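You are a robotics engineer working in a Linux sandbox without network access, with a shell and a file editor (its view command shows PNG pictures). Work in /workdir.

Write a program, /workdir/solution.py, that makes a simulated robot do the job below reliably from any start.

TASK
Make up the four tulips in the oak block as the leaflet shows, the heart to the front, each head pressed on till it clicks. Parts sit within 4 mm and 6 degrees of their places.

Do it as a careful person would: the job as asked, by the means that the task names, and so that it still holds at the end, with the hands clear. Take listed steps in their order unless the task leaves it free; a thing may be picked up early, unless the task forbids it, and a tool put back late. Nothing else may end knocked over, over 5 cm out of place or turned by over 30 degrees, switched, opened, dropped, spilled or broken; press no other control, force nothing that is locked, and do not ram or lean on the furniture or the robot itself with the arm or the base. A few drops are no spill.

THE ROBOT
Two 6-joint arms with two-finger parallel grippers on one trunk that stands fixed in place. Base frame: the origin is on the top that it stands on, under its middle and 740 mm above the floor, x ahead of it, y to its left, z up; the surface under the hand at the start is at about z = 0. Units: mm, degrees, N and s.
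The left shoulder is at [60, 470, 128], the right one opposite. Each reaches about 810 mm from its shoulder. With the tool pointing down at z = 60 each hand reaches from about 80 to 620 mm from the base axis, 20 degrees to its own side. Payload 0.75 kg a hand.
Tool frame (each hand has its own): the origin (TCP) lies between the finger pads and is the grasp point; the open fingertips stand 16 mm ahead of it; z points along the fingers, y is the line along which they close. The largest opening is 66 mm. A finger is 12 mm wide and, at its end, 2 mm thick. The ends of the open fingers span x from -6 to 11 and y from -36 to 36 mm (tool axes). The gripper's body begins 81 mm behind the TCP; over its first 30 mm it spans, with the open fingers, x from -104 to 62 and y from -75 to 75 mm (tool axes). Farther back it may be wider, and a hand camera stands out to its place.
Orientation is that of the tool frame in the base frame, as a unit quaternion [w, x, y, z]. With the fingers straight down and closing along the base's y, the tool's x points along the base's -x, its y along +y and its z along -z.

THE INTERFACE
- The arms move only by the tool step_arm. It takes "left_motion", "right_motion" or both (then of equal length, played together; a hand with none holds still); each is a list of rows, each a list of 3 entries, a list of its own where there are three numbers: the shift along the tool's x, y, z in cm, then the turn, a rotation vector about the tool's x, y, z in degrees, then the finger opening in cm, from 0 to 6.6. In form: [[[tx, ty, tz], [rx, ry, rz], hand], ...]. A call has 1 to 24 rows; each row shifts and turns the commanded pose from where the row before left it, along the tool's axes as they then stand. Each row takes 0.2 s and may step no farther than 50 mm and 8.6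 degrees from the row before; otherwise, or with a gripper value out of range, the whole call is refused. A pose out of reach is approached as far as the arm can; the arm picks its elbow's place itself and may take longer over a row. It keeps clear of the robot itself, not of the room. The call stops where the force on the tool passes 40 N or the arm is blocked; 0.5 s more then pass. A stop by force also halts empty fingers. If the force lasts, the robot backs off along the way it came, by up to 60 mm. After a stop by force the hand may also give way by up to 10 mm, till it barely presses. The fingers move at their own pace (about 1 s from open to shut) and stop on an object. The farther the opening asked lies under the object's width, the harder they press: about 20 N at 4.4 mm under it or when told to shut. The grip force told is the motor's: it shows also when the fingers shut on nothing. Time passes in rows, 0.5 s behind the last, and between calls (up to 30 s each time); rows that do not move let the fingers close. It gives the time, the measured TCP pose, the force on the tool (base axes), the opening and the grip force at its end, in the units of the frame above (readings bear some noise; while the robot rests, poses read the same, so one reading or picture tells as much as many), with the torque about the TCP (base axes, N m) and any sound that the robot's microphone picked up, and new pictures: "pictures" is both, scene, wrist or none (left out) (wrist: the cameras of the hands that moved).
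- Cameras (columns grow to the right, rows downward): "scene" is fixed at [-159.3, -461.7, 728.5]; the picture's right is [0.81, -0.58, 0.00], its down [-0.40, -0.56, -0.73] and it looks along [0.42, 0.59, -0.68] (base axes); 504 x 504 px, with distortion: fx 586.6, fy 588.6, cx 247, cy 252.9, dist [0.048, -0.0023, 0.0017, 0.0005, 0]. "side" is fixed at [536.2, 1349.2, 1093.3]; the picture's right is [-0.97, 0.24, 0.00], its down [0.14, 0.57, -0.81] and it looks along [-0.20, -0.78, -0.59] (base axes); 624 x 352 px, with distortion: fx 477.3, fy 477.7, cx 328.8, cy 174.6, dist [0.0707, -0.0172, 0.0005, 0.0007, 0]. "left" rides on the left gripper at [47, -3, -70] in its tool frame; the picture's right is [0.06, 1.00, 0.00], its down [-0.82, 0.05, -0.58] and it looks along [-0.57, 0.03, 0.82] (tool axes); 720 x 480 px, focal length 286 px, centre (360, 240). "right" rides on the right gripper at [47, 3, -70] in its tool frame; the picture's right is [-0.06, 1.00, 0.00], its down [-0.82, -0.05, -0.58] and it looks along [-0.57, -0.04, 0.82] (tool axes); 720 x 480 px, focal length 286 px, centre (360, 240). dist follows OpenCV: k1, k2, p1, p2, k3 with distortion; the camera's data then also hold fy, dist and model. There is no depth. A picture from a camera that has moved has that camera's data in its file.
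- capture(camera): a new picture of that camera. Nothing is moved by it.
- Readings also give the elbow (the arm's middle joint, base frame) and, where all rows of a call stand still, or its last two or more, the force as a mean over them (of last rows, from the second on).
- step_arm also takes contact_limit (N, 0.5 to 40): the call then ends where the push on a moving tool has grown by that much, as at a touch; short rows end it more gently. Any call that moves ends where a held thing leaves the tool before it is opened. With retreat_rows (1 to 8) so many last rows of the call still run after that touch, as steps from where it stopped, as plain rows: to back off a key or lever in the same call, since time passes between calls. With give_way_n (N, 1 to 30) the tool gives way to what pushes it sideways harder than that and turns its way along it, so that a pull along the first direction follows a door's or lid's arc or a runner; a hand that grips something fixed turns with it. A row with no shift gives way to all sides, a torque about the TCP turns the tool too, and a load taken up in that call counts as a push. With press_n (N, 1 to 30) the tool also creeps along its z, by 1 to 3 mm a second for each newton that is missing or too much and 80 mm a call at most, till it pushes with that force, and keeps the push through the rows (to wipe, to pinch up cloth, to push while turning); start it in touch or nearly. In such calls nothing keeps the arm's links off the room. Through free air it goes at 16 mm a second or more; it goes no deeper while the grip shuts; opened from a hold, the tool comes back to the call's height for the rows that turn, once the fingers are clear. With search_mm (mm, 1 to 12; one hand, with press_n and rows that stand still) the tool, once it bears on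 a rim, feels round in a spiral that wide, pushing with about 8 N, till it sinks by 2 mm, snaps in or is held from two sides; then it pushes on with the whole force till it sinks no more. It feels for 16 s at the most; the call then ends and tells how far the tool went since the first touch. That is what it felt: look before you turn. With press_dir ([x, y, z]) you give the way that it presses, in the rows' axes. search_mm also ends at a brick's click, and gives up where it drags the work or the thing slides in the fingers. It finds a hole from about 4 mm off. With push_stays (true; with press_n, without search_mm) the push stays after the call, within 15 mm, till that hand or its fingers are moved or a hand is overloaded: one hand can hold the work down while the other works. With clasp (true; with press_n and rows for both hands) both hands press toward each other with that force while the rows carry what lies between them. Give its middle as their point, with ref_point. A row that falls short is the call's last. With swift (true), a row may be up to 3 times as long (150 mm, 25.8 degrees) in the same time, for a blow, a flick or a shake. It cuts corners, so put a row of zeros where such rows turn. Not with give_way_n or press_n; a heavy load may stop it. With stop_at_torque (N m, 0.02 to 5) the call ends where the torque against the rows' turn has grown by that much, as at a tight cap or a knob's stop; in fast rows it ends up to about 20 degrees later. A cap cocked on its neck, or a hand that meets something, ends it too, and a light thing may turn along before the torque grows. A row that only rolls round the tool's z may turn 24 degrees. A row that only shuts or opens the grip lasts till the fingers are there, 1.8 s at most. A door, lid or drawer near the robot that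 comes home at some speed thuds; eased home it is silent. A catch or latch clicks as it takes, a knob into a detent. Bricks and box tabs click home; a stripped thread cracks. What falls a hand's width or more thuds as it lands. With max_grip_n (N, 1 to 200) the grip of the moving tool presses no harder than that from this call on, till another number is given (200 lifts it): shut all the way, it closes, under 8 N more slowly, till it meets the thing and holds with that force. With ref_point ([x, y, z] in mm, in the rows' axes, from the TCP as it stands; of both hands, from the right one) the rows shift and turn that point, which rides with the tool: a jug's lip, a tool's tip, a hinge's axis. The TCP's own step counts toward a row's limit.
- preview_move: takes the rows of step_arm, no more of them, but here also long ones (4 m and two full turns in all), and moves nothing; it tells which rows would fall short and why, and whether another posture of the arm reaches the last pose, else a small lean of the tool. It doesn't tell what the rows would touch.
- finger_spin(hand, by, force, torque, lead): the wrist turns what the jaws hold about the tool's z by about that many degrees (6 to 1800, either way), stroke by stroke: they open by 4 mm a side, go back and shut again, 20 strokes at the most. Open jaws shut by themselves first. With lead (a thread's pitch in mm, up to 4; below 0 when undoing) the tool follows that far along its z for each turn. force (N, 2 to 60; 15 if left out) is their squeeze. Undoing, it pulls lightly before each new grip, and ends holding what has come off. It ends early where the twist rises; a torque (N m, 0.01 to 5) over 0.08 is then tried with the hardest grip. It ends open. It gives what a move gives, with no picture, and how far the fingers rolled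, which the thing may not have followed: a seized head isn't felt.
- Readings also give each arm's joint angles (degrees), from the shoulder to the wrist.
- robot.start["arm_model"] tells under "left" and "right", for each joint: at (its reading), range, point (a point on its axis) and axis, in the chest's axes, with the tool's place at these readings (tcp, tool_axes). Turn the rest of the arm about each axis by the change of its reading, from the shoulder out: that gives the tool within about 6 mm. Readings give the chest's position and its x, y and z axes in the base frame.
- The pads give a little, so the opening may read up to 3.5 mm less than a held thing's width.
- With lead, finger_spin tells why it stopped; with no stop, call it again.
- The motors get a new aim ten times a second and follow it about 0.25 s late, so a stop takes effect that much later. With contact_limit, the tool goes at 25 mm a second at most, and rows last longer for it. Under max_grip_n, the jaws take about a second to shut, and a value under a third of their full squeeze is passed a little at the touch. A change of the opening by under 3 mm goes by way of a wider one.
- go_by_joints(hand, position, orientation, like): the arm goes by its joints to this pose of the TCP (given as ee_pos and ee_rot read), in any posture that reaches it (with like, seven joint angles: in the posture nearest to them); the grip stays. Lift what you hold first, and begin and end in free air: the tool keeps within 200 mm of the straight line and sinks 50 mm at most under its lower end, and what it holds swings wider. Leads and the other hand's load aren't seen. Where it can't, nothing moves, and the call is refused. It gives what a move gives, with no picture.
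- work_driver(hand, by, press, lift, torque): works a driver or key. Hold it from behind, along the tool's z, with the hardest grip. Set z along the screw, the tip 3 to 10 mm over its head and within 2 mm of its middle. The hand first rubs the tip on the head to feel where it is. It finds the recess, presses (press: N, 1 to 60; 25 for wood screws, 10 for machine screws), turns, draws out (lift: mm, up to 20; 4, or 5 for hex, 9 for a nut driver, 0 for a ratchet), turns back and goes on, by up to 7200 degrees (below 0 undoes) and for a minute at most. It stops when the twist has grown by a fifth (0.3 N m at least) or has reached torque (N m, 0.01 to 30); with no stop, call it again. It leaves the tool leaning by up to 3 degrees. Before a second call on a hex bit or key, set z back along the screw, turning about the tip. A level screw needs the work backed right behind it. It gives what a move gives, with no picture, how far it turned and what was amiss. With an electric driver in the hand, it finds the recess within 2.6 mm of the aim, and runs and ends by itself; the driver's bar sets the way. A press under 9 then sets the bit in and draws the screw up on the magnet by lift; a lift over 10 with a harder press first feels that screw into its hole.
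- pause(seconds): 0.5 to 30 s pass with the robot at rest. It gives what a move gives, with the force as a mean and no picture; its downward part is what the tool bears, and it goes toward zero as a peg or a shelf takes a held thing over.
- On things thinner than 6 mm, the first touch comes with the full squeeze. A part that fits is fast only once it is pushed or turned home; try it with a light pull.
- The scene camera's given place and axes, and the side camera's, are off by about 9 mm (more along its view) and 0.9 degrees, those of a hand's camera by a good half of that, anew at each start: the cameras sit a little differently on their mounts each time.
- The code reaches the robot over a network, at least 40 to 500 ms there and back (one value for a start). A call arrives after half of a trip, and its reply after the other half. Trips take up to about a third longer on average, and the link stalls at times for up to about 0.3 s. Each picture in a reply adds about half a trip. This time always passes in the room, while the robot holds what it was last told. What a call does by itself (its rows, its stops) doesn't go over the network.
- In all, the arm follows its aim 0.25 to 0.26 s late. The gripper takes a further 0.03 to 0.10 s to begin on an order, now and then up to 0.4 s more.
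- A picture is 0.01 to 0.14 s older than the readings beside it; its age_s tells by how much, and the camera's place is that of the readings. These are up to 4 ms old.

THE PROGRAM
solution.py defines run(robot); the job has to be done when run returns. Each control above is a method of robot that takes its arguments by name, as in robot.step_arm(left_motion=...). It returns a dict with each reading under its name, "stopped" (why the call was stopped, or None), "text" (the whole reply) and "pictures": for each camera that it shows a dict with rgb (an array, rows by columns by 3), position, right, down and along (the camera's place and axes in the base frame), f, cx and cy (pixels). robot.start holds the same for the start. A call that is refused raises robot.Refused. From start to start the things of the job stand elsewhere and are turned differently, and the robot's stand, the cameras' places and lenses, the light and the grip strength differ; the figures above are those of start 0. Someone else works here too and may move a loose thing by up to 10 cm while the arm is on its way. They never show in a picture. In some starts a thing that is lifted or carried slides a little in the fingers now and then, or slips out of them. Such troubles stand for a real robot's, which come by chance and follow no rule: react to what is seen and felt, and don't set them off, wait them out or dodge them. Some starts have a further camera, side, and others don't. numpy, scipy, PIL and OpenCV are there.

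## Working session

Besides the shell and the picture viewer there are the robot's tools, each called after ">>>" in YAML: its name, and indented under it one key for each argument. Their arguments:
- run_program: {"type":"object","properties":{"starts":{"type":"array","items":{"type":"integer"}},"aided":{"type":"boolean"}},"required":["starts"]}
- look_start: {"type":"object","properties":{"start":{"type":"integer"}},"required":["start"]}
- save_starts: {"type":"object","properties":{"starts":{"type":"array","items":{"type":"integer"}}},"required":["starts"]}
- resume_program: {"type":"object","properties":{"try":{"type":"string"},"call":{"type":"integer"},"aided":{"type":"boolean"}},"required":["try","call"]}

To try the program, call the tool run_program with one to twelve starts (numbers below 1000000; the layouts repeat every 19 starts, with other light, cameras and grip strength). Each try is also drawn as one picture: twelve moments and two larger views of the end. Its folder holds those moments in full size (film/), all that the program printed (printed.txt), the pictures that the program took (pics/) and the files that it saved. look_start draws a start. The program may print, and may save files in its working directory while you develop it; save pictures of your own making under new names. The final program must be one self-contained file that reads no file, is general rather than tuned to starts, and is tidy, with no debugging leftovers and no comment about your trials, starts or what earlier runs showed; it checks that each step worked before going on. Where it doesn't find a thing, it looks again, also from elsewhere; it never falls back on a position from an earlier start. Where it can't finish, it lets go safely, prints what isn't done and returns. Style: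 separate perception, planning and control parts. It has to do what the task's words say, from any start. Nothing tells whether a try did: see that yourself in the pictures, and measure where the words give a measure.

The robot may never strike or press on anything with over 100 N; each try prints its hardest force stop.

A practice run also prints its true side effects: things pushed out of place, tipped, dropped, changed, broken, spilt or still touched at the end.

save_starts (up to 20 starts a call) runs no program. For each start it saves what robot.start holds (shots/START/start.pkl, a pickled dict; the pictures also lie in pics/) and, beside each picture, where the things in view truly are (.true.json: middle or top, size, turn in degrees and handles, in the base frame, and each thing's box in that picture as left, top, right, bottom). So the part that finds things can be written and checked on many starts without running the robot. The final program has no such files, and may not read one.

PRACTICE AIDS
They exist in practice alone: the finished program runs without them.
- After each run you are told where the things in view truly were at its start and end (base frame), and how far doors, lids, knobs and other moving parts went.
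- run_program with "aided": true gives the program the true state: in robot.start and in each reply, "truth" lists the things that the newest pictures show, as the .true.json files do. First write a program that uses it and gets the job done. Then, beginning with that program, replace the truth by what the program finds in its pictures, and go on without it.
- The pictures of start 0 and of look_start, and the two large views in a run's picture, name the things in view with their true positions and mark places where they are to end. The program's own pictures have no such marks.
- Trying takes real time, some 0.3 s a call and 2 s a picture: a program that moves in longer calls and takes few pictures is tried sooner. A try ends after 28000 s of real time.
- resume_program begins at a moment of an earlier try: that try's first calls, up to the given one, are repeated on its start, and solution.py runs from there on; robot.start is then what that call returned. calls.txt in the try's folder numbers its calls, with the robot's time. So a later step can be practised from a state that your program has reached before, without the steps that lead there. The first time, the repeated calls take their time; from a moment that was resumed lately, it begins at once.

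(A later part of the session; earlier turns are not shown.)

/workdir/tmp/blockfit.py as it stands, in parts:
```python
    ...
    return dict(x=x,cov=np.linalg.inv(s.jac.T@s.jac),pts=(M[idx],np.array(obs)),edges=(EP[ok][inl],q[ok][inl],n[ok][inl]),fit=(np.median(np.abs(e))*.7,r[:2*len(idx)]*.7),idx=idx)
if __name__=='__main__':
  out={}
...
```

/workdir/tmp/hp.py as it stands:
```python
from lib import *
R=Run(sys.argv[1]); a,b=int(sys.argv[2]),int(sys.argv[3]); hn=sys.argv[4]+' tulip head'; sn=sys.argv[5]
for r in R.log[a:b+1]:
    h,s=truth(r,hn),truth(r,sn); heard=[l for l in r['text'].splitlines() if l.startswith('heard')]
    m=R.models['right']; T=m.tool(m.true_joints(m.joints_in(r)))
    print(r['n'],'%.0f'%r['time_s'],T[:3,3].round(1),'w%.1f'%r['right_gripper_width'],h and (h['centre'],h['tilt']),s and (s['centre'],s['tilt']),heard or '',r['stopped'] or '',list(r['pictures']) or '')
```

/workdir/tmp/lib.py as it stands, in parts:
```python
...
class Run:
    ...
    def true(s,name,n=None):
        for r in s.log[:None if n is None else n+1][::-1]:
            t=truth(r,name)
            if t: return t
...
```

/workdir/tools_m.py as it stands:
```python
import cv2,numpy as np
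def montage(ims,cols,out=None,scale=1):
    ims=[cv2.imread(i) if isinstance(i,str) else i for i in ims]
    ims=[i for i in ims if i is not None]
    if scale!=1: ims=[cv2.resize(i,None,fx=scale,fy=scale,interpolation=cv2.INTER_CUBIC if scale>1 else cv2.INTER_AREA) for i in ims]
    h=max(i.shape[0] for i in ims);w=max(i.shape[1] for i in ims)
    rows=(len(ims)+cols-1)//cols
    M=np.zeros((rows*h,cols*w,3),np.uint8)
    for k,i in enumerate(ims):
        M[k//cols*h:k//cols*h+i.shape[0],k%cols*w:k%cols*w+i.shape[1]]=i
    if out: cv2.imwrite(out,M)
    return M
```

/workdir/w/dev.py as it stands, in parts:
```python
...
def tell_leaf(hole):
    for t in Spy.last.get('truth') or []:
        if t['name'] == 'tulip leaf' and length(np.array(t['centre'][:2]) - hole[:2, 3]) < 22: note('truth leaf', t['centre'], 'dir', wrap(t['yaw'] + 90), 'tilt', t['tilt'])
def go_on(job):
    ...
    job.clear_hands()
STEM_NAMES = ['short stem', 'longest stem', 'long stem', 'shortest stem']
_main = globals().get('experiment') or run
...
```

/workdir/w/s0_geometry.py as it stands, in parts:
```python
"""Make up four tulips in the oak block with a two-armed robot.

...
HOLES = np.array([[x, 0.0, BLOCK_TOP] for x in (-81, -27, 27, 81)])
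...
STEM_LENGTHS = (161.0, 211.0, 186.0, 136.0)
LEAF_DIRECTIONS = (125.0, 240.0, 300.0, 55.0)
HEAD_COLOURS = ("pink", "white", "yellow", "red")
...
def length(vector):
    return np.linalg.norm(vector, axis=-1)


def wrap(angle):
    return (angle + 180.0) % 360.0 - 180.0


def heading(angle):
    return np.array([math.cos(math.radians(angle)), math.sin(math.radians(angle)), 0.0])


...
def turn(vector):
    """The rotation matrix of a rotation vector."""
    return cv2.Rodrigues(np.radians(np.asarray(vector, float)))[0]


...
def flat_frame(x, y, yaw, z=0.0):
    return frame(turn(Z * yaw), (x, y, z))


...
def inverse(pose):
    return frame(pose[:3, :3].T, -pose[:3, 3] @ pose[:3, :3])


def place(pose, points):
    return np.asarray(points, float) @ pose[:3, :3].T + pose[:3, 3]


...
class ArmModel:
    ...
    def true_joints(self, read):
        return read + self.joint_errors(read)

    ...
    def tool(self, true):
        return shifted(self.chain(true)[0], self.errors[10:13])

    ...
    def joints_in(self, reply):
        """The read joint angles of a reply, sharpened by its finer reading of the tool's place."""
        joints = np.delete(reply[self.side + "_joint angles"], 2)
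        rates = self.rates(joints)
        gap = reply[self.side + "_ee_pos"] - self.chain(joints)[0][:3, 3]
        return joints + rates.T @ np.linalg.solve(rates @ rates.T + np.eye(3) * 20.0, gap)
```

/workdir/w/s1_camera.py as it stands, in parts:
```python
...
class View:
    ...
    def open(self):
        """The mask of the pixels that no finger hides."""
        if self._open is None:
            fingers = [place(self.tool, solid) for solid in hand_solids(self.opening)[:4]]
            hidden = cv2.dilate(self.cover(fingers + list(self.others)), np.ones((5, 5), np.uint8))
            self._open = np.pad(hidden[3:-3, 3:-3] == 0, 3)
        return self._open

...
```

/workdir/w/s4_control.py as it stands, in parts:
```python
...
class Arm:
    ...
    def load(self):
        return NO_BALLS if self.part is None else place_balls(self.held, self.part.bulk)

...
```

```bash
cd /workdir/tmp; cat > sw.py <<'E'
from lib import *
for s in (5,23,28,31):
    R=Run('020_start%d'%s); print('start',s)
    for n in R.notes:
        if n[1]=='SW':
            _,_,k,first,ang,force,dz,d,t,b0,b1,e0,e1=n
            print('%4d az%4.0f ang%6.1f (%5.1f) F%2d dz%2d rel%5.0f | grip%4.0f swing-ang%5.1f rel%4.0f tot-ang%5.1f | tilt'%(k,first,ang,b1-b0,force,dz,wrap(d[0]-b0),wrap(d[1]-d[0]),wrap(d[2]-d[1])-(b1-b0),wrap(d[3]-d[2]),wrap(d[3]-d[0])-ang),t,e0.round(1)) if s!=31 or 1 else 0
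E
python3 sw.py | cut -c1-150
```

```text
start 5
 187 az  -6 ang   4.3 (  4.1) F 3 dz 0 rel   -8 | grip   0 swing-ang -0.1 rel   0 tot-ang -0.3 | tilt [5, 4, 3, 5] [-0.3 -0.  -0.4]
 195 az -31 ang  -3.0 ( -2.5) F 3 dz 0 rel   22 | grip  -1 swing-ang  0.5 rel   0 tot-ang -0.0 | tilt [5, 4, 4, 6] [0.3 0.1 0.4]
 205 az -31 ang  -1.3 ( -1.1) F 3 dz-3 rel   20 | grip   0 swing-ang  0.1 rel   0 tot-ang  0.3 | tilt [6, 6, 4, 5] [0.4 0.7 1.4]
 213 az -38 ang  44.0 ( 43.9) F10 dz 0 rel   26 | grip  -3 swing-ang -0.9 rel  -1 tot-ang -5.0 | tilt [5, 5, 3, 3] [-0.1  0.3 -0.3]
 223 az -11 ang   7.0 (  6.6) F10 dz-3 rel   32 | grip -11 swing-ang  0.4 rel  -1 tot-ang-12.0 | tilt [6, 4, 4, 5] [0.2 0.3 1.2]
 232 az   0 ang  -0.9 ( -0.9) F 3 dz 3 rel   17 | grip   4 swing-ang -0.1 rel  -2 tot-ang  1.9 | tilt [5, 4, 4, 5] [-0.  -0.3 -0.3]
 238 az -20 ang   4.8 (  4.6) F10 dz 0 rel   37 | grip  -1 swing-ang -0.6 rel   0 tot-ang -1.8 | tilt [5, 4, 2, 5] [0.1 0.4 0.4]
 245 az -38 ang  44.0 ( 44.4) F10 dz 0 rel   59 | grip   2 swing-ang  3.6 rel  -1 tot-ang  5.0 | tilt [5, 4, 3, 4] [-0.6  0.4  0.7]
 251 az -31 ang   2.5 (  2.4) F10 dz 0 rel  101 | grip   9 swing-ang  1.6 rel   0 tot-ang 10.5 | tilt [4, 4, 2, 5] [-0.5  0.2  0.4]
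 259 az  -3 ang  -3.2 ( -2.5) F 3 dz-3 rel   86 | grip   2 swing-ang  0.5 rel   2 tot-ang  5.2 | tilt [5, 3, 3, 5] [0.1 0.1 0.9]
 269 az  -3 ang   2.5 (  1.3) F 3 dz-3 rel   87 | grip  -1 swing-ang  0.7 rel   0 tot-ang -1.5 | tilt [5, 3, 3, 4] [0.3 1.6 1.4]
 277 az -38 ang  44.0 ( 43.9) F10 dz 0 rel  125 | grip  -3 swing-ang -1.9 rel   2 tot-ang -3.0 | tilt [4, 4, 2, 5] [-0.2  0.4 -0.6]
 287 az  -3 ang   5.5 (  5.4) F 3 dz-3 rel  135 | grip   3 swing-ang  0.6 rel   1 tot-ang  4.5 | tilt [5, 4, 3, 5] [0.2 0.2 1.2]
 295 az -33 ang   2.9 (  3.0) F 3 dz 0 rel  175 | grip   1 swing-ang -1.0 rel   0 tot-ang  0.1 | tilt [5, 5, 2, 5] [-0.   0.3 -0.7]
 305 az -26 ang  -0.9 ( -1.3) F10 dz-3 rel  171 | grip   0 swing-ang -0.7 rel   1 tot-ang -0.1 | tilt [5, 5, 4, 4] [0.4 0.1 1.1]
 313 az -38 ang  44.0 ( 44.1) F10 dz 0 rel -178 | grip   0 swing-ang -0.1 rel   0 tot-ang  0.0 | tilt [5, 4, 1, 4] [-0.6 -0.  -0.5]
 323 az -22 ang   4.3 (  4.3) F 3 dz-3 rel -150 | grip -10 swing-ang  0.7 rel  -1 tot-ang-10.3 | tilt [4, 1, 1, 5] [0.4 0.5 1.3]
 332 az -18 ang   2.8 (  2.2) F 3 dz 3 rel -161 | grip  -3 swing-ang  4.8 rel   0 tot-ang  1.2 | tilt [5, 4, 0, 5] [-0.2  0.2  0.3]
 338 az -22 ang  -3.7 ( -3.8) F 3 dz 3 rel -152 | grip -11 swing-ang  0.8 rel   1 tot-ang -9.3 | tilt [5, 2, 2, 5] [ 0.1 -0.1 -0.2]
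 343 az -38 ang  44.0 ( 43.6) F10 dz 0 rel -149 | grip -10 swing-ang -0.6 rel   1 tot-ang-10.0 | tilt [5, 2, 1, 5] [-0.2  0.2  0.3]
 353 az -16 ang   0.1 ( -0.1) F10 dz-3 rel -138 | grip   2 swing-ang  0.1 rel   5 tot-ang  6.9 | tilt [5, 4, 4, 6] [-0.1  0.2  1.3]
 363 az  -1 ang  -6.8 ( -6.6) F10 dz-3 rel -146 | grip -17 swing-ang  0.6 rel   2 tot-ang-14.2 | tilt [6, 1, 1, 4] [0.2 0.8 1.3]
 371 az -20 ang   4.8 (  5.0) F10 dz 3 rel -146 | grip -13 swing-ang -1.0 rel   0 tot-ang-13.8 | tilt [4, 2, 1, 4] [-0.   0.4 -0.6]
 376 az -38 ang  44.0 ( 43.8) F10 dz 0 rel -138 | grip   2 swing-ang -0.8 rel   1 tot-ang  2.0 | tilt [4, 4, 1, 3] [0.5 0.1 0.1]
 382 az  -1 ang  -1.4 ( -1.4) F 3 dz 0 rel -129 | grip  -1 swing-ang  1.4 rel   2 tot-ang  2.4 | tilt [4, 3, 3, 4] [ 0.  -0.4 -0.5]
 388 az  -8 ang  -3.6 ( -3.2) F 3 dz 3 rel -121 | grip   5 swing-ang  1.2 rel   1 tot-ang  7.6 | tilt [4, 3, 4, 5] [-0.1  0.8  0.4]
 398 az -17 ang   2.6 (  2.5) F10 dz-3 rel -107 | grip  -4 swing-ang  0.5 rel   3 tot-ang -0.6 | tilt [5, 3, 3, 5] [0.1 0.3 1.2]
 406 az -38 ang  44.0 ( 44.4) F10 dz 0 rel  -84 | grip  13 swing-ang  2.6 rel   0 tot-ang 16.0 | tilt [5, 4, 3, 5] [ 0.6 -0.5 -0. ]
start 23
 235 az -14 ang   2.7 (  2.6) F 3 dz-3 rel  -27 | grip   6 swing-ang  0.4 rel  -1 tot-ang  5.3 | tilt [6, 1, 1, 6] [0.3 0.4 2.1]
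 243 az -13 ang  -5.4 ( -5.7) F10 dz 3 rel  -20 | grip  -1 swing-ang -0.3 rel   1 tot-ang -0.6 | tilt [6, 5, 5, 6] [-0.3 -0.2 -0.4]
 250 az -26 ang  -4.2 ( -4.1) F 3 dz 3 rel  -12 | grip  -2 swing-ang  0.1 rel   0 tot-ang -1.8 | tilt [6, 5, 5, 6] [ 0.1 -0.2 -0.1]
 256 az -38 ang  40.0 ( 40.1) F10 dz 0 rel   -7 | grip  -3 swing-ang -2.1 rel   0 tot-ang -5.0 | tilt [6, 5, 2, 3] [-0.  -0.1 -0.3]
 262 az -21 ang  -0.4 ( -0.3) F10 dz 0 rel   11 | grip  12 swing-ang -0.7 rel   0 tot-ang 11.4 | tilt [3, 4, 3, 4] [0.5 0.1 0.2]
 272 az -19 ang  -6.1 ( -6.6) F 3 dz-3 rel   20 | grip   3 swing-ang  0.6 rel   0 tot-ang  3.1 | tilt [4, 0, 0, 5] [0.6 0.7 2. ]
 280 az -17 ang  -1.6 ( -1.9) F 3 dz 3 rel   13 | grip   3 swing-ang  0.9 rel   1 tot-ang  4.6 | tilt [5, 5, 5, 6] [-0.2 -0.2 -0.7]
 285 az -38 ang  40.0 ( 39.5) F10 dz 0 rel   38 | grip   1 swing-ang -2.5 rel  -1 tot-ang -3.0 | tilt [6, 5, 2, 2] [ 0.  -0.1  0.8]
 295 az -11 ang   1.7 (  1.7) F 3 dz-3 rel   47 | grip   1 swing-ang  0.3 rel   1 tot-ang  2.3 | tilt [2, 2, 3, 4] [0.4 0.3 2. ]
 303 az -17 ang   2.2 (  2.1) F10 dz 3 rel   58 | grip   2 swing-ang -1.1 rel   2 tot-ang  2.8 | tilt [4, 4, 4, 3] [-0.2  0.5  0.2]
 313 az -33 ang   6.1 (  6.2) F 3 dz 3 rel   79 | grip   0 swing-ang -4.2 rel   0 tot-ang -4.1 | tilt [3, 3, 1, 4] [-0.1  0.   0.6]
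 318 az -38 ang  40.0 ( 39.3) F10 dz 0 rel   86 | grip  -1 swing-ang -5.3 rel   2 tot-ang -5.0 | tilt [4, 1, 3, 5] [0.3 0.1 0.5]
 325 az -14 ang  -3.5 ( -3.2) F 3 dz 3 rel   97 | grip   0 swing-ang  1.2 rel   1 tot-ang  2.5 | tilt [5, 2, 1, 6] [-0.3  0.1 -0.5]
 334 az  -5 ang   4.9 (  5.0) F 3 dz 0 rel   87 | grip   2 swing-ang  0.0 rel   1 tot-ang  3.1 | tilt [6, 1, 1, 4] [-0.3 -0.3 -0.6]
 344 az -18 ang   5.0 (  5.3) F 3 dz-3 rel  108 | grip   6 swing-ang -0.3 rel   0 tot-ang  6.0 | tilt [4, 1, 1, 4] [-0.1  0.7  1.8]
 353 az -38 ang  40.0 ( 39.6) F10 dz 0 rel  139 | grip   0 swing-ang  0.4 rel  -4 tot-ang -4.0 | tilt [4, 4, 2, 5] [-0.5 -0.  -0.5]
 361 az -18 ang  -4.8 ( -3.8) F10 dz 3 rel  155 | grip   4 swing-ang -0.2 rel  -1 tot-ang  3.8 | tilt [5, 3, 3, 5] [ 0.  -0.5 -0. ]
 371 az -13 ang  -0.7 ( -1.4) F 3 dz-3 rel  147 | grip  11 swing-ang  0.4 rel   0 tot-ang 10.7 | tilt [5, 1, 1, 5] [0.8 0.9 2.2]
 379 az -19 ang   6.6 (  6.3) F10 dz 3 rel  164 | grip  -1 swing-ang -1.3 rel   0 tot-ang -2.6 | tilt [5, 5, 3, 6] [-0.1  0.1 -0.3]
 388 az -38 ang  40.0 ( 39.5) F10 dz 0 rel -173 | grip   2 swing-ang -0.5 rel   1 tot-ang  2.0 | tilt [6, 5, 6, 6] [-0.2 -0.2 -0.2]
 395 az -10 ang   3.2 (  3.2) F 3 dz 0 rel -159 | grip   1 swing-ang  1.8 rel   0 tot-ang  2.8 | tilt [6, 5, 2, 6] [-0.  -0.5  0.5]
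 405 az -19 ang  -5.5 ( -5.4) F10 dz-3 rel -145 | grip -13 swing-ang  0.4 rel   0 tot-ang-12.5 | tilt [6, 1, 1, 4] [0.5 1.3 2.1]
 415 az  -3 ang  -1.4 ( -2.2) F 3 dz-3 rel  176 | grip   4 swing-ang -0.8 rel   0 tot-ang  2.4 | tilt [5, 3, 3, 4] [0.3 0.6 2.2]
 421 az -38 ang  40.0 ( 39.6) F10 dz 0 rel -146 | grip -13 swing-ang  0.4 rel   0 tot-ang-13.0 | tilt [4, 3, 4, 6] [ 0.3  0.2 -0.9]
 431 az -28 ang   4.0 (  3.7) F10 dz 0 rel -129 | grip   2 swing-ang  0.3 rel   1 tot-ang  3.0 | tilt [6, 4, 5, 6] [-0.3  0.3 -1. ]
 438 az -26 ang  -2.1 ( -2.3) F 3 dz 0 rel -124 | grip   5 swing-ang  1.3 rel   0 tot-ang  6.1 | tilt [6, 4, 4, 6] [ 0.1 -0.1 -0.6]
 444 az -16 ang   6.1 (  6.2) F10 dz 0 rel -130 | grip  -4 swing-ang -0.2 rel   0 tot-ang -4.1 | tilt [6, 5, 3, 6] [ 0.  -0.2 -0.4]
 451 az -38 ang  40.0 ( 39.8) F10 dz 0 rel -106 | grip  -7 swing-ang  1.2 rel   4 tot-ang -2.0 | tilt [6, 3, 2, 4] [-0.4  0.3 -0.5]
start 28
 218 az  22 ang   4.9 (  4.6) F10 dz 3 rel  -58 | grip  -5 swing-ang  0.4 rel  -3 tot-ang -7.9 | tilt [5, 3, 3, 5] [ 0.1  0.2 -0.4]
 229 az -30 ang  -6.5 ( -5.7) F10 dz-3 rel   -8 | grip  -4 swing-ang -0.3 rel   0 tot-ang -3.5 | tilt [5, 3, 2, 4] [-0.   1.2  2.1]
 236 az  26 ang   5.3 (  4.8) F 3 dz 0 rel  -70 | grip   3 swing-ang  2.2 rel  -1 tot-ang  3.7 | tilt [5, 4, 3, 4] [-0.2  0.4 -0.3]
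 242 az  34 ang -72.0 (-72.4) F10 dz 0 rel  -71 | grip   5 swing-ang -0.6 rel   2 tot-ang  6.0 | tilt [4, 1, 2, 4] [-0.6  0.4 -0.4]
 249 az -13 ang   4.0 (  3.9) F10 dz 3 rel  -89 | grip   8 swing-ang  0.1 rel  -1 tot-ang  7.0 | tilt [4, 3, 4, 5] [ 0.2 -0.1  0.6]
 256 az -28 ang   4.4 (  4.7) F 3 dz 3 rel  -62 | grip  -1 swing-ang -2.7 rel   1 tot-ang -2.4 | tilt [5, 3, 1, 4] [0.2 0.7 0.2]
 262 az -22 ang  -2.2 ( -2.0) F10 dz 0 rel  -67 | grip  -2 swing-ang  0.0 rel   0 tot-ang -1.8 | tilt [4, 2, 2, 4] [-0.3  0.7  0.6]
 270 az  34 ang -72.0 (-72.5) F10 dz 0 rel -127 | grip  -1 swing-ang  0.5 rel -12 tot-ang-13.0 | tilt [4, 4, 3, 4] [0.3 0.4 0.4]
 280 az -32 ang   1.7 (  1.1) F10 dz-3 rel -147 | grip  -2 swing-ang -0.1 rel   1 tot-ang -1.7 | tilt [4, 5, 5, 5] [0.8 0.2 1.5]
 290 az -19 ang  -2.2 ( -2.4) F 3 dz 0 rel -159 | grip  -1 swing-ang  0.4 rel   0 tot-ang -0.8 | tilt [6, 5, 5, 5] [-0.3  0.  -0.4]
 300 az  13 ang  -5.8 ( -6.2) F 3 dz 0 rel  166 | grip   1 swing-ang  0.2 rel   0 tot-ang  0.8 | tilt [6, 2, 3, 4] [ 0.3 -1.  -1.2]
 305 az  34 ang -72.0 (-71.7) F10 dz 0 rel  140 | grip   2 swing-ang -0.3 rel   2 tot-ang  4.0 | tilt [5, 3, 2, 5] [-0.4 -0.7 -0.8]
 312 az  27 ang  -2.9 ( -3.0) F10 dz 3 rel   78 | grip  -2 swing-ang  0.0 rel   0 tot-ang -2.1 | tilt [4, 3, 3, 5] [-0.4 -0.2 -0.3]
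 322 az  27 ang   5.6 (  4.1) F10 dz-3 rel   72 | grip   3 swing-ang -0.1 rel  -1 tot-ang  0.4 | tilt [5, 2, 1, 5] [0.  0.2 2.1]
 328 az -24 ang  -2.3 ( -2.2) F 3 dz 0 rel  130 | grip  -3 swing-ang -0.8 rel  -1 tot-ang -4.7 | tilt [5, 4, 4, 6] [-0.4  0.6  0.2]
 336 az  34 ang -72.0 (-72.4) F10 dz 0 rel   65 | grip  -2 swing-ang -0.6 rel   0 tot-ang -3.0 | tilt [6, 3, 3, 5] [-0.5  0.  -0.5]
 343 az  -0 ang   6.1 (  5.8) F 3 dz 3 rel   24 | grip  -3 swing-ang  0.2 rel   0 tot-ang -3.1 | tilt [5, 5, 5, 5] [ 0.2  0.1 -0.9]
 350 az -25 ang   2.4 (  2.6) F10 dz 3 rel   52 | grip   1 swing-ang -0.6 rel  -1 tot-ang -0.4 | tilt [5, 5, 4, 5] [ 0.4 -0.  -0.1]
 360 az   2 ang   2.1 (  1.7) F10 dz-3 rel   29 | grip  -8 swing-ang  0.3 rel   0 tot-ang -8.1 | tilt [5, 3, 2, 6] [-0.3  0.5  2. ]
 370 az  34 ang -72.0 (-72.6) F10 dz 0 rel  -10 | grip  -1 swing-ang -0.4 rel  -2 tot-ang -4.0 | tilt [6, 3, 4, 5] [ 0.1 -0.4 -0.4]
 377 az  20 ang   5.1 (  4.9) F10 dz 3 rel  -71 | grip   2 swing-ang  1.1 rel  -3 tot-ang -0.1 | tilt [5, 3, 3, 5] [ 0.2 -0.3  0. ]
 384 az  10 ang  -6.1 ( -6.2) F 3 dz 3 rel  -56 | grip   0 swing-ang  0.2 rel   0 tot-ang  0.1 | tilt [5, 4, 4, 6] [-0.   0.1 -0.7]
 390 az  -0 ang   1.5 (  1.3) F10 dz 3 rel  -52 | grip   2 swing-ang -0.3 rel   0 tot-ang  1.5 | tilt [6, 4, 5, 6] [ 0.2 -0.6 -0.2]
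 395 az  34 ang -72.0 (-71.7) F10 dz 0 rel  -84 | grip   6 swing-ang -0.3 rel   3 tot-ang  9.0 | tilt [6, 1, 1, 4] [ 0.   0.  -1.1]
 404 az  21 ang   6.1 (  6.2) F 3 dz 3 rel -133 | grip  -4 swing-ang -2.2 rel   2 tot-ang -4.1 | tilt [4, 4, 4, 6] [ 0.3 -0.8 -0.3]
 414 az -14 ang  -1.1 ( -1.1) F10 dz-3 rel  -97 | grip  -1 swing-ang  0.1 rel   0 tot-ang -0.9 | tilt [6, 2, 2, 6] [0.3 0.5 1.6]
 422 az  27 ang   0.4 (  0.2) F 3 dz 3 rel -140 | grip  -7 swing-ang -2.2 rel   0 tot-ang -9.4 | tilt [6, 4, 4, 6] [-0.  -0.   0.1]
 428 az  34 ang -72.0 (-71.8) F10 dz 0 rel -156 | grip  -1 swing-ang -0.2 rel  -2 tot-ang -3.0 | tilt [6, 3, 3, 5] [-0.2  0.5 -0.5]
start 31
 218 az -26 ang   5.6 (  5.7) F10 dz 3 rel   -6 | grip  -1 swing-ang  0.3 rel   0 tot-ang -0.6 | tilt [6, 5, 4, 6] [0.5 0.1 0.6]
 229 az  33 ang  -0.4 ( -2.1) F10 dz-3 rel  -63 | grip  -4 swing-ang  1.1 rel   2 tot-ang -2.6 | tilt [6, 2, 1, 6] [0.6 0.8 2.3]
 236 az -16 ang  -6.3 ( -5.9) F10 dz 3 rel  -15 | grip  -4 swing-ang -0.1 rel   0 tot-ang -3.7 | tilt [6, 6, 5, 6] [0.4 0.2 0.7]
```

```bash
cd /workdir/tmp; cat > fin.py <<'E'
from lib import *
def report(get):
    b=get('oak block')[0]; B=flat_frame(*b['centre'][:2],b['yaw']); Bi=inverse(B)
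    print('block',b['centre'],b['yaw'],b['tilt'])
    for k,(sn,hn) in enumerate(zip(['short stem','longest stem','long stem','shortest stem'],HEAD_COLOURS)):
        s=get(sn)[0]; h=get(hn+' tulip head')[0]; hole=HOLES[k]*(1,1,0)
        L=min(get('tulip leaf'),key=lambda t:length((place(Bi,t['centre'])-hole)[:2]-12*heading(LEAF_DIRECTIONS[k])[:2]))
        lc=turn(-Z*LEAF_DIRECTIONS[k])@(place(Bi,L['centre'])-hole)
        print(k,'stem',(place(Bi,s['centre'])-hole-Z*(12+STEM_LENGTHS[k]/2)).round(0),s['tilt'],'head',(place(Bi,h['centre'])-hole-Z*(34+STEM_LENGTHS[k])).round(0),h['tilt'],'leaf',lc.round(0),'yawerr',wrap(L['yaw']+90-b['yaw']-LEAF_DIRECTIONS[k]),'tilt',L['tilt'])
if __name__=='__main__':
  for d in sys.argv[1:]:
    R=Run(d)
    def get(name):
        if name!='tulip leaf': return [R.true(name)]
        for r in R.log[::-1]:
            L=[t for t in r.get('truth') or [] if t['name']==name]
            if len(L)==4: return L
    report(get)
E
python3 fin.py 019_start5 019_start12; ls ../runs/019_start5 | head -30; python3 - <<'E'
import pickle
D=pickle.load(open('/workdir/runs/020_start5/log.pkl','rb'))
for t in D['log'][0]['truth']: print(t)
E
```

```text
block [351.0, 0.0, 22.0] -92.0 0
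0 stem [-1.  2.  0.] 2 head [-2.  4.  1.] 1 leaf [15. -0. 84.] yawerr 0.0 tilt 6
1 stem [-2. -1.  0.] 2 head [-6. -3.  2.] 2 leaf [15. -2. 84.] yawerr -1.0 tilt 6
2 stem [ 0. -2.  0.] 2 head [ 1. -5.  1.] 0 leaf [16. -0. 84.] yawerr 1.0 tilt 6
3 stem [ 0. -0.  0.] 0 head [ 1. -1.  1.] 1 leaf [13. -3. 85.] yawerr -6.0 tilt 4
block [354.0, 3.0, 22.0] -90.0 0
0 stem [1. 1. 0.] 2 head [4. 2. 1.] 2 leaf [14. -1. 85.] yawerr 0.0 tilt 3
1 stem [-2. -2.  0.] 2 head [-4. -5.  0.] 2 leaf [16. -1. 84.] yawerr -1.0 tilt 6
2 stem [ 1. -1.  0.] 2 head [ 3. -4.  0.] 2 leaf [15. -0. 84.] yawerr 3.0 tilt 6
3 stem [1. 1. 0.] 2 head [4. 2. 1.] 1 leaf [16. -1. 84.] yawerr -2.0 tilt 6
calls.txt
ck_102.pkl
ck_1315.pkl
ck_134.pkl
ck_174.pkl
ck_216.pkl
ck_261.pkl
ck_347.pkl
ck_443.pkl
ck_585.pkl
ck_644.pkl
ck_706.pkl
ck_75.pkl
ck_835.pkl
ck_883.pkl
ck_926.pkl
ck_938.pkl
ck_948.pkl
ck_958.pkl
film.png
log.pkl
notes.txt
printed.txt
solution.py
{'name': 'oak block', 'centre': [363.0, 60.0, 22.0], 'size': [220.0, 80.0, 44.0], 'yaw': -105.0, 'tilt': 0, 'foot_top_z': [0.0, 44.0]}
{'name': 'short stem', 'centre': [355.0, 259.0, 21.0], 'size': [6.0, 6.0, 161.0], 'yaw': -83.0, 'tilt': 90, 'foot_top_z': [17.0, 25.0]}
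{'name': 'tulip leaf', 'centre': [414.0, -195.0, 51.0], 'size': [22.0, 37.0, 82.0], 'yaw': -108.0, 'tilt': 3, 'foot_top_z': [9.0, 93.0]}
{'name': 'longest stem', 'centre': [345.0, 338.0, 21.0], 'size': [6.0, 6.0, 211.0], 'yaw': -83.0, 'tilt': 90, 'foot_top_z': [17.0, 25.0]}
{'name': 'tulip leaf', 'centre': [385.0, -283.0, 12.0], 'size': [22.0, 37.0, 82.0], 'yaw': -13.0, 'tilt': 67, 'foot_top_z': [-23.0, 48.0]}
{'name': 'long stem', 'centre': [340.0, 378.0, 21.0], 'size': [6.0, 6.0, 186.0], 'yaw': -83.0, 'tilt': 90, 'foot_top_z': [17.0, 25.0]}
{'name': 'tulip leaf', 'centre': [476.0, -216.0, 51.0], 'size': [22.0, 37.0, 82.0], 'yaw': -108.0, 'tilt': 3, 'foot_top_z': [9.0, 93.0]}
{'name': 'shortest stem', 'centre': [350.0, 299.0, 21.0], 'size': [6.0, 6.0, 136.0], 'yaw': -83.0, 'tilt': 90, 'foot_top_z': [17.0, 25.0]}
{'name': 'tulip leaf', 'centre': [456.0, -279.0, 51.0], 'size': [22.0, 37.0, 82.0], 'yaw': -108.0, 'tilt': 3, 'foot_top_z': [9.0, 93.0]}
{'name': 'pink tulip head', 'centre': [255.0, -212.0, 39.0], 'size': [35.0, 35.0, 58.0], 'yaw': 72.0, 'tilt': 0, 'foot_top_z': [10.0, 68.0]}
{'name': 'white tulip head', 'centre': [355.0, -183.0, 39.0], 'size': [35.0, 35.0, 58.0], 'yaw': -47.0, 'tilt': 0, 'foot_top_z': [10.0, 68.0]}
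{'name': 'yellow tulip head', 'centre': [276.0, -149.0, 39.0], 'size': [35.0, 35.0, 58.0], 'yaw': 72.0, 'tilt': 0, 'foot_top_z': [10.0, 68.0]}
{'name': 'red tulip head', 'centre': [318.0, -248.0, 39.0], 'size': [35.0, 35.0, 58.0], 'yaw': -39.0, 'tilt': 0, 'foot_top_z': [10.0, 68.0]}
{'name': 'peg board', 'centre': [360.0, -211.0, 13.0], 'size': [124.0, 250.0, 26.0], 'yaw': -108.0, 'tilt': 0, 'foot_top_z': [0.0, 26.0]}
{'name': 'leaflet', 'centre': [610.0, 118.0, 133.0], 'size': [420.0, 193.0, 265.0], 'yaw': -91.0, 'tilt': 0, 'foot_top_z': [0.0, 265.0]}
{'name': 'stem rest', 'centre': [345.0, 319.0, 12.0], 'size': [150.0, 90.0, 23.0], 'yaw': -83.0, 'tilt': 0, 'foot_top_z': [0.0, 23.0]}
```

```bash
cd /workdir/tmp; cat moves.py; grep -h -E "DROP|SETBACK|CRASH" ../runs/020_start{0,20,22,25,26,27,32,35}/notes.txt | cut -c1-110 | head -70; python3 hp.py 020_start5 564 574 white "longest stem" | cut -c1-150
```

```text
exec(open('/workdir/tmp/lib.py').read())
# prints every jump of a named thing in the logged truth
for d in sys.argv[2:]:
    R=Run(d); last={}
    print('==',d)
    for r in R.log:
        for t in r.get('truth') or []:
            nm=t['name']
            if not any(k in nm for k in sys.argv[1].split(',')) or nm=='tulip leaf': continue
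            c=np.array(t['centre'])
            if nm in last and length(c-last[nm][1])>3 and (c[2]<60 and last[nm][1][2]<60):
                print(nm,last[nm][0],last[nm][1],last[nm][2],'->',r['n'],c,t['yaw'],'tilt',t['tilt'])
            last[nm]=(r['n'],c,t['yaw'])
107 t346 DROP 211 mm stem [305.35 257.66 153.18] 93 99 107
136 t439 DROP leaf 1 [260.56  63.81 178.99] 120 129 136
142 t456 SETBACK white head the white head is no longer where it was
171 t541 DROP 136 mm stem [273.04 144.88  86.19] 156 163 171
200 t628 DROP yellow head [ 220.31 -194.11   99.97] 185 192 200
228 t710 DROP leaf 2 [376.04 -50.71 196.15] 214 221 228
100 t289 DROP 211 mm stem [366.23 202.52 118.99] 85 92 100
130 t374 DROP leaf 1 [355.21 -59.89 168.09] 115 122 130
156 t442 DROP white head [317.88 -10.98 187.77] 143 149 156
187 t522 DROP 186 mm stem [389.53  17.09 137.85] 171 180 187
217 t598 DROP pink head [ 252.02 -186.64  130.64] 201 208 217
245 t673 DROP leaf 2 [ 329.34 -165.96  133.36] 229 236 245
101 t301 DROP 211 mm stem [309.08 332.28 117.5 ] 85 92 101
131 t389 DROP leaf 1 [372.66 -86.76 164.14] 116 123 131
160 t470 DROP white head [ 223.77 -120.32  109.51] 143 152 160
189 t554 DROP 186 mm stem [393.64 202.39  91.26] 173 180 189
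218 t637 DROP yellow head [217.63 -61.27 166.45] 203 210 218
222 t647 SETBACK leaf 2 the leaf 2 is no longer where it was
97 t312 DROP 211 mm stem [343.15 283.16  74.6 ] 81 88 97
127 t400 DROP leaf 1 [333.71 -19.73 179.  ] 113 120 127
154 t480 DROP white head [304.58  43.25 160.08] 139 147 154
182 t559 DROP 186 mm stem [353.85 245.09  85.91] 167 174 182
212 t642 DROP red head [ 238.87 -158.76  142.05] 197 203 212
216 t654 SETBACK leaf 2 the leaf 2 is no longer where it was
226 t653 DROP 211 mm stem [348.67 370.35 156.02] 210 218 226
255 t728 DROP leaf 1 [ 462.04 -106.55  124.28] 242 248 255
288 t816 DROP white head [407.66 -35.97 109.88] 271 279 288
318 t895 DROP 186 mm stem [358.51 323.21 163.67] 303 310 318
347 t974 DROP yellow head [348.87  52.34 151.08] 332 340 347
379 t1066 DROP leaf 2 [504.73 -45.04 106.95] 363 372 379
106 t323 DROP 161 mm stem [272.78  32.38 164.33] 91 99 106
135 t404 DROP leaf 1 [276.47 -61.12 130.57] 120 127 135
163 t483 DROP white head [ 328.54 -217.02  128.3 ] 147 155 163
192 t564 DROP 136 mm stem [253.87  18.95 156.66] 177 185 192
223 t652 DROP pink head [264.66 -34.34 110.51] 209 216 223
253 t732 DROP leaf 2 [ 357.67 -284.03  162.51] 237 243 253
106 t317 DROP 211 mm stem [335.92 121.72 140.7 ] 91 98 106
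137 t406 DROP leaf 1 [ 300.91 -119.1   131.99] 121 128 137
166 t485 DROP white head [ 260.58 -114.2   131.59] 151 157 166
195 t568 DROP 186 mm stem [324.15 109.73 164.21] 180 187 195
224 t648 DROP red head [ 226.39 -288.42  105.31] 209 215 224
252 t725 DROP leaf 2 [ 412.64 -268.49  112.05] 236 244 252
103 t311 DROP 161 mm stem [345.33 123.86  81.41] 89 96 103
132 t394 DROP leaf 1 [ 354.73 -204.86  186.22] 117 123 132
161 t482 DROP white head [328.05 -77.59 103.79] 147 154 161
192 t572 DROP 186 mm stem [300.56 163.01  91.29] 175 182 192
221 t654 DROP red head [ 269.3  -152.89  168.44] 206 212 221
247 t727 DROP leaf 2 [ 350.16 -219.59  151.17] 233 239 247
564 1316 [410.7   6.2 237. ] w66.1 ([313.0, -189.0, 26.0], 98) ([354.0, 25.0, 118.0], 2)   
565 1318 [410.6   6.  226.9] w66.1 ([313.0, -189.0, 26.0], 98) ([354.0, 25.0, 118.0], 2)   
566 1319 [410.6   5.8 227.1] w66.1 ([313.0, -189.0, 26.0], 98) ([354.0, 25.0, 118.0], 2)   ['right']
567 1321 [410.7   5.8 227.3] w48.2 ([313.0, -189.0, 26.0], 98) ([354.0, 25.0, 118.0], 2)   
568 1327 [ 307.6 -126.   186.9] w48.2 ([313.0, -189.0, 26.0], 98) ([354.0, 25.0, 118.0], 2)   
569 1331 [ 333.8 -188.8   86.1] w48.2 ([313.0, -189.0, 26.0], 98) ([354.0, 25.0, 118.0], 2)   
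570 1332 [ 333.7 -189.    86. ] w48.2 ([313.0, -189.0, 26.0], 98) ([354.0, 25.0, 118.0], 2)   ['right']
571 1334 [ 334.4 -189.1   86.4] w66.2 ([313.0, -189.0, 26.0], 98) ([354.0, 25.0, 118.0], 2)   
572 1339 [ 418.1 -262.3  223.9] w66.2 ([313.0, -189.0, 26.0], 98) ([354.0, 25.0, 118.0], 2)   
573 1341 [ 417.8 -265.6  240.1] w66.2 ([313.0, -189.0, 26.0], 98) ([354.0, 25.0, 118.0], 2)   
574 1342 [ 417.7 -265.7  240.1] w66.2 ([313.0, -189.0, 26.0], 98) ([354.0, 25.0, 118.0], 2)   ['right']
```

```bash
cd /workdir/tmp; cat > mv2.py <<'E'
from lib import *
# first and later positions of parts; flags changes that happen while no hand holds it
for d in sys.argv[1:]:
    R=Run(d); last={}; print('==',d)
    drops=[n for n in R.notes if n[1]=='gripped']
    for r in R.log:
        tools=[np.array(r[s+'_ee_pos']) for s in('left','right') if s+'_ee_pos' in r]
        for t in r.get('truth') or []:
            nm=t['name']
            if nm=='tulip leaf': continue
            c=np.array(t['centre'])
            if nm in last and length(c-last[nm][1])>4 and min(length(c-x) for x in tools)>0 and last[nm][4]==0:
                g=[n[0] for n in drops if n[0]<=r['n']]
                held=[s for s in('left','right') if r[s+'_gripper_width']<40 and length(np.array(r[s+'_ee_pos'])-c)<130]
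                if not held: print(' ',nm,last[nm][0],last[nm][1],last[nm][2],last[nm][3],'->',r['n'],c,t['yaw'],'tilt',t['tilt'],'hand d',round(min(length(c-x) for x in tools)))
                last[nm]=(r['n'],c,t['yaw'],t['tilt'],1); continue
            last[nm]=(r['n'],c,t['yaw'],t['tilt'],last.get(nm,[0]*5)[4])
E
python3 mv2.py 020_start{0,20,22,25,26,27,32,35,5,23,28,31} 019_start{0,2,5,12}
```

```text
== 020_start0
  folded pink t-shirt 27 [ 265. -420.   30.] -89.0 0 -> 27 [ 273. -417.   10.] -91.0 tilt 0 hand d 260
== 020_start20
  folded pink t-shirt 25 [ 315. -470.   30.] -89.0 0 -> 25 [ 323. -467.   10.] -91.0 tilt 0 hand d 283
== 020_start22
  folded pink t-shirt 24 [ 315. -420.   30.] -89.0 0 -> 24 [ 323. -417.   10.] -91.0 tilt 0 hand d 270
== 020_start25
  folded pink t-shirt 28 [ 323. -517.   10.] -91.0 0 -> 35 [ 315. -520.   30.] -89.0 tilt 0 hand d 288
== 020_start26
  folded pink t-shirt 23 [ 315. -320.   30.] -89.0 0 -> 23 [ 323. -317.   10.] -91.0 tilt 0 hand d 270
  oak block 319 [332. 139.  22.] 1.0 0 -> 320 [263. 136.  22.] 1.0 tilt 0 hand d 114
== 020_start27
  folded pink t-shirt 0 [ 315. -520.   30.] -89.0 0 -> 0 [ 323. -517.   10.] -91.0 tilt 0 hand d 318
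== 020_start32
  folded pink t-shirt 27 [ 265. -520.   30.] -89.0 0 -> 27 [ 273. -517.   10.] -91.0 tilt 0 hand d 299
== 020_start35
  folded pink t-shirt 0 [ 315. -520.   30.] -89.0 0 -> 0 [ 323. -517.   10.] -91.0 tilt 0 hand d 291
== 020_start5
  folded pink t-shirt 24 [ 315. -470.   30.] -89.0 0 -> 24 [ 323. -467.   10.] -91.0 tilt 0 hand d 282
  white tulip head 77 [ 355. -183.   39.] -47.0 0 -> 78 [ 313. -189.   26.] -79.0 tilt 98 hand d 133
== 020_start23
  folded pink t-shirt 23 [ 315. -420.   30.] -89.0 0 -> 23 [ 323. -417.   10.] -91.0 tilt 0 hand d 270
  white tulip head 139 [ 364. -140.   39.] 91.0 0 -> 140 [ 368. -149.   39.] 92.0 tilt 22 hand d 55
== 020_start28
  folded pink t-shirt 24 [ 315. -420.   30.] -89.0 0 -> 24 [ 323. -417.   10.] -91.0 tilt 0 hand d 270
== 020_start31
  folded pink t-shirt 26 [ 265. -520.   30.] -89.0 0 -> 26 [ 273. -517.   10.] -91.0 tilt 0 hand d 298
== 019_start0
  folded pink t-shirt 27 [ 265. -420.   30.] -89.0 0 -> 27 [ 273. -417.   10.] -91.0 tilt 0 hand d 261
== 019_start2
  folded pink t-shirt 25 [ 315. -470.   30.] -89.0 0 -> 25 [ 323. -467.   10.] -91.0 tilt 0 hand d 283
== 019_start5
  folded pink t-shirt 27 [ 315. -470.   30.] -89.0 0 -> 27 [ 323. -467.   10.] -91.0 tilt 0 hand d 284
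  white tulip head 84 [ 355. -183.   39.] -47.0 0 -> 85 [ 379. -216.   39.] -51.0 tilt 0 hand d 154
== 019_start12
  folded pink t-shirt 26 [ 265. -520.   30.] -89.0 0 -> 26 [ 273. -517.   10.] -91.0 tilt 0 hand d 299
```

```bash
cd /workdir/tmp; grep -v " settle " ../runs/020_start23/notes.txt | awk '$1<150' | cut -c1-260 | tail -32; python3 - <<'E'
from lib import *
R=Run('020_start23')
p=[n for n in R.notes if n[1]=='parts'][0]
for nm,T in p[2]: print(nm,None if T is None else (T[:3,3].round(0),T[:3,2].round(2)))
for t in R.log[0]['truth']: print(t['name'],t['centre'],t['yaw'],t['tilt'])
for r in R.log[134:146]:
    m=R.models['right']; T=m.tool(m.true_joints(m.joints_in(r)))
    print(r['n'],T[:3,3].round(0),T[:3,2].round(2),T[:3,0].round(2),r['right_gripper_width'],[(t['centre'],t['yaw'],t['tilt']) for t in r['truth'] if t['name'] in('white tulip head','oak block','yellow tulip head')])
E
```

```text
109 t353 grasp [[0.63, right, pink head, [29.00, 42, 70, 2, 0.00]]]
109 t353 grasp [[-2.01, right, white head, [32.00, 35, 20, 6, 1.98]]]
109 t353 grasp [[1.16, right, red head, [29.00, 42, 130, 2, 0.00]]]
109 t353 grasp [[1.21, right, yellow head, [29.00, 42, 0, 2, 0.00]]]
109 t353 stroke 0 6 T[353.7  20.4   0. ] z[0. 0. 1.] x[ 0. -1.  0.]
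115 t410 holes [99.   11.74 99.    6.98]
115 t410 SETBACK turn_block [] the block has been moved
119 t423 block T[320.2  98.4   0. ] z[0. 0. 1.] x[ 0.16 -0.99  0.  ] 9.40
119 t423 truth 119 oak block [317.00, 104.00, 22.00] yaw -80.00 tilt 0 [0.00, 44.00]
119 t423 stroke 0 8 T[356.2  14.4   0. ] z[0. 0. 1.] x[ 0. -1.  0.]
124 t446 holes [1.65 1.84 1.84 2.06]
133 t465 squeezed T[-2.2  0.1  0. ] z[0. 0. 1.] x[-1.   -0.01  0.  ] [-5.4 18.1 -5.3] [ 4.6 -6.8 10.4] [303.96 217.6   41.27] [341.35 -15.54  45.03]
134 t471 lag [ 4.43 -2.35  0.71] T[358.6  18.8   0. ] z[0. 0. 1.] x[-0.01 -1.    0.  ] [-9.2 28.9 -0.5] [ 4.7 -0.1  1.9]
135 t472 lag [ 1.58 -1.11  0.39] T[357.3  16.    0. ] z[0. 0. 1.] x[-0.01 -1.    0.  ] [-1.1 22.  -0.1] [8.5 2.9 6.4]
142 t494 block T[358.8  16.5   0. ] z[0. 0. 1.] x[-0.01 -1.    0.  ] 0.34
142 t494 truth 142 oak block [356.00, 22.00, 22.00] yaw -89.00 tilt 0 [0.00, 44.00]
142 t494 grasp [[-4.85, left, 161 mm stem, [20.00, 61, -40, 13, 3.00]]]
142 t494 grasp [[1.21, left, 211 mm stem, [34.00, 56, -40, 8, 0.00]]]
142 t494 grasp [[0.04, left, 186 mm stem, [26.00, 56, -40, 8, 0.67]]]
142 t494 grasp [[-0.74, left, 136 mm stem, [38.00, 56, -40, 13, 1.33]]]
142 t494 grasp [[-3.28, right, leaf 4, [9.00, 66, 50, 12, 2.03]]]
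142 t494 grasp [[-5.06, right, leaf 3, [11.00, 51, 0, 12, 3.00]]]
142 t494 grasp [[-3.70, right, leaf 2, [11.00, 30, 0, 9, 2.79]]]
142 t494 grasp [[-6.33, right, leaf 1, [11.00, 30, 170, 9, 2.66]]]
142 t494 grasp [[0.76, right, pink head, [29.00, 42, 70, 2, 0.00]]]
142 t494 grasp [[-1.98, right, white head, [32.00, 35, 20, 6, 1.98]]]
142 t494 grasp [[1.16, right, red head, [29.00, 42, 130, 2, 0.00]]]
142 t494 grasp [[1.21, right, yellow head, [29.00, 42, 0, 2, 0.00]]]
142 t494 CHECKPOINT block
142 t494 grasp [[-0.74, left, 136 mm stem, [38.00, 56, -40, 13, 1.33]]]
146 t536 again 0.93 0.18 T[247.8 386.4  19. ] z[ 0.78 -0.62 -0.  ] x[ 0.38  0.48 -0.79]

161 mm stem (array([213., 363.,  19.]), array([ 0.78, -0.62,  0.  ]))
211 mm stem (array([243., 441.,  19.]), array([ 0.78, -0.62, -0.  ]))
186 mm stem (array([278., 463.,  21.]), array([ 0.79, -0.61, -0.01]))
136 mm stem (array([248., 386.,  19.]), array([ 0.78, -0.62, -0.  ]))
leaf 1 (array([ 433., -209.,   13.]), array([ 0.03, -0.  ,  1.  ]))
leaf 2 (array([ 498., -209.,   14.]), array([ 0.04, -0.01,  1.  ]))
leaf 3 (array([ 418., -175.,   18.]), array([0.63, 0.72, 0.28]))
leaf 4 (array([520., -78.,  10.]), array([ 0.43, -0.89,  0.16]))
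pink head (array([ 299., -212.,   15.]), array([0.03, 0.06, 1.  ]))
white head (array([ 365., -142.,   13.]), array([ 0.01, -0.05,  1.  ]))
yellow head (array([ 302., -144.,   13.]), array([-0.08, -0.01,  1.  ]))
red head (array([ 385., -211.,   13.]), array([ 0.01, -0.01,  1.  ]))
oak block [290.0, 61.0, 22.0] -81.0 0
short stem [268.0, 316.0, 21.0] -127.0 90
tulip leaf [445.0, -139.0, 16.0] -42.0 74
longest stem [317.0, 380.0, 21.0] -127.0 90
tulip leaf [445.0, -205.0, 51.0] -89.0 3
long stem [341.0, 412.0, 21.0] -127.0 90
tulip leaf [529.0, -111.0, 6.0] -161.0 81
shortest stem [292.0, 348.0, 21.0] -127.0 90
tulip leaf [511.0, -204.0, 51.0] -89.0 3
pink tulip head [300.0, -207.0, 39.0] 91.0 0
white tulip head [364.0, -140.0, 39.0] 91.0 0
yellow tulip head [298.0, -141.0, 39.0] 91.0 0
red tulip head [385.0, -207.0, 39.0] -135.0 0
peg board [398.0, -172.0, 13.0] -89.0 0
leaflet [591.0, 196.0, 133.0] -86.0 0
stem rest [303.0, 366.0, 12.0] -127.0 0
134 [359. -97.  46.] [ 0.01  0.03 -1.  ] [-1.    0.   -0.01] 0.2 [([357.0, 25.0, 22.0], -90.0, 0), ([364.0, -140.0, 39.0], 91.0, 0), ([298.0, -141.0, 39.0], 91.0, 0)]
135 [ 359. -100.   46.] [ 0.01  0.03 -1.  ] [-1.   -0.01 -0.01] 0.2 [([356.0, 22.0, 22.0], -89.0, 0), ([364.0, -140.0, 39.0], 91.0, 0), ([298.0, -141.0, 39.0], 91.0, 0)]
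136 [ 360. -109.   44.] [ 0.    0.01 -1.  ] [-1.    0.01 -0.  ] 0.2 [([356.0, 22.0, 22.0], -89.0, 0), ([364.0, -140.0, 39.0], 91.0, 0), ([298.0, -141.0, 39.0], 91.0, 0)]
137 [ 360. -109.   43.] [-0.    0.01 -1.  ] [-1.    0.01  0.  ] 0.2 [([356.0, 22.0, 22.0], -89.0, 0), ([364.0, -140.0, 39.0], 91.0, 0), ([298.0, -141.0, 39.0], 91.0, 0)]
138 [ 359. -111.   71.] [-0.01  0.   -1.  ] [-1.    0.    0.01] 0.2 [([356.0, 22.0, 22.0], -89.0, 0), ([364.0, -140.0, 39.0], 91.0, 0), ([298.0, -141.0, 39.0], 91.0, 0)]
139 [ 359. -111.   71.] [-0.01  0.01 -1.  ] [-1.    0.    0.01] 0.2 [([356.0, 22.0, 22.0], -89.0, 0), ([364.0, -140.0, 39.0], 91.0, 0), ([298.0, -141.0, 39.0], 91.0, 0)]
140 [ 359. -111.   72.] [-0.01  0.   -1.  ] [-1.    0.01  0.01] 66.2 [([356.0, 22.0, 22.0], -89.0, 0), ([368.0, -149.0, 39.0], 92.0, 22), ([298.0, -141.0, 39.0], 91.0, 0)]
141 [269. -23. 296.] [ 0.25  0.08 -0.97] [-0.91 -0.33 -0.26] 66.2 [([356.0, 22.0, 22.0], -89.0, 0), ([368.0, -149.0, 39.0], 95.0, 22), ([298.0, -141.0, 39.0], 91.0, 0)]
142 [269. -23. 296.] [ 0.25  0.08 -0.97] [-0.91 -0.33 -0.26] 66.2 [([356.0, 22.0, 22.0], -89.0, 0), ([368.0, -149.0, 39.0], 95.0, 22), ([298.0, -141.0, 39.0], 91.0, 0)]
143 [ 260. -371.  267.] [-0.01  0.01 -1.  ] [-0.87 -0.5  -0.  ] 66.2 [([356.0, 22.0, 22.0], -89.0, 0), ([368.0, -149.0, 39.0], 95.0, 22), ([298.0, -141.0, 39.0], 91.0, 0)]
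144 [ 260. -371.  268.] [-0.01  0.01 -1.  ] [-0.87 -0.5  -0.  ] 66.2 [([356.0, 22.0, 22.0], -89.0, 0), ([368.0, -149.0, 39.0], 95.0, 22), ([298.0, -141.0, 39.0], 91.0, 0)]
145 [ 260. -371.  268.] [-0.01  0.01 -1.  ] [-0.87 -0.5  -0.  ] 66.2 [([356.0, 22.0, 22.0], -89.0, 0), ([368.0, -149.0, 39.0], 95.0, 22), ([298.0, -141.0, 39.0], 91.0, 0)]
```

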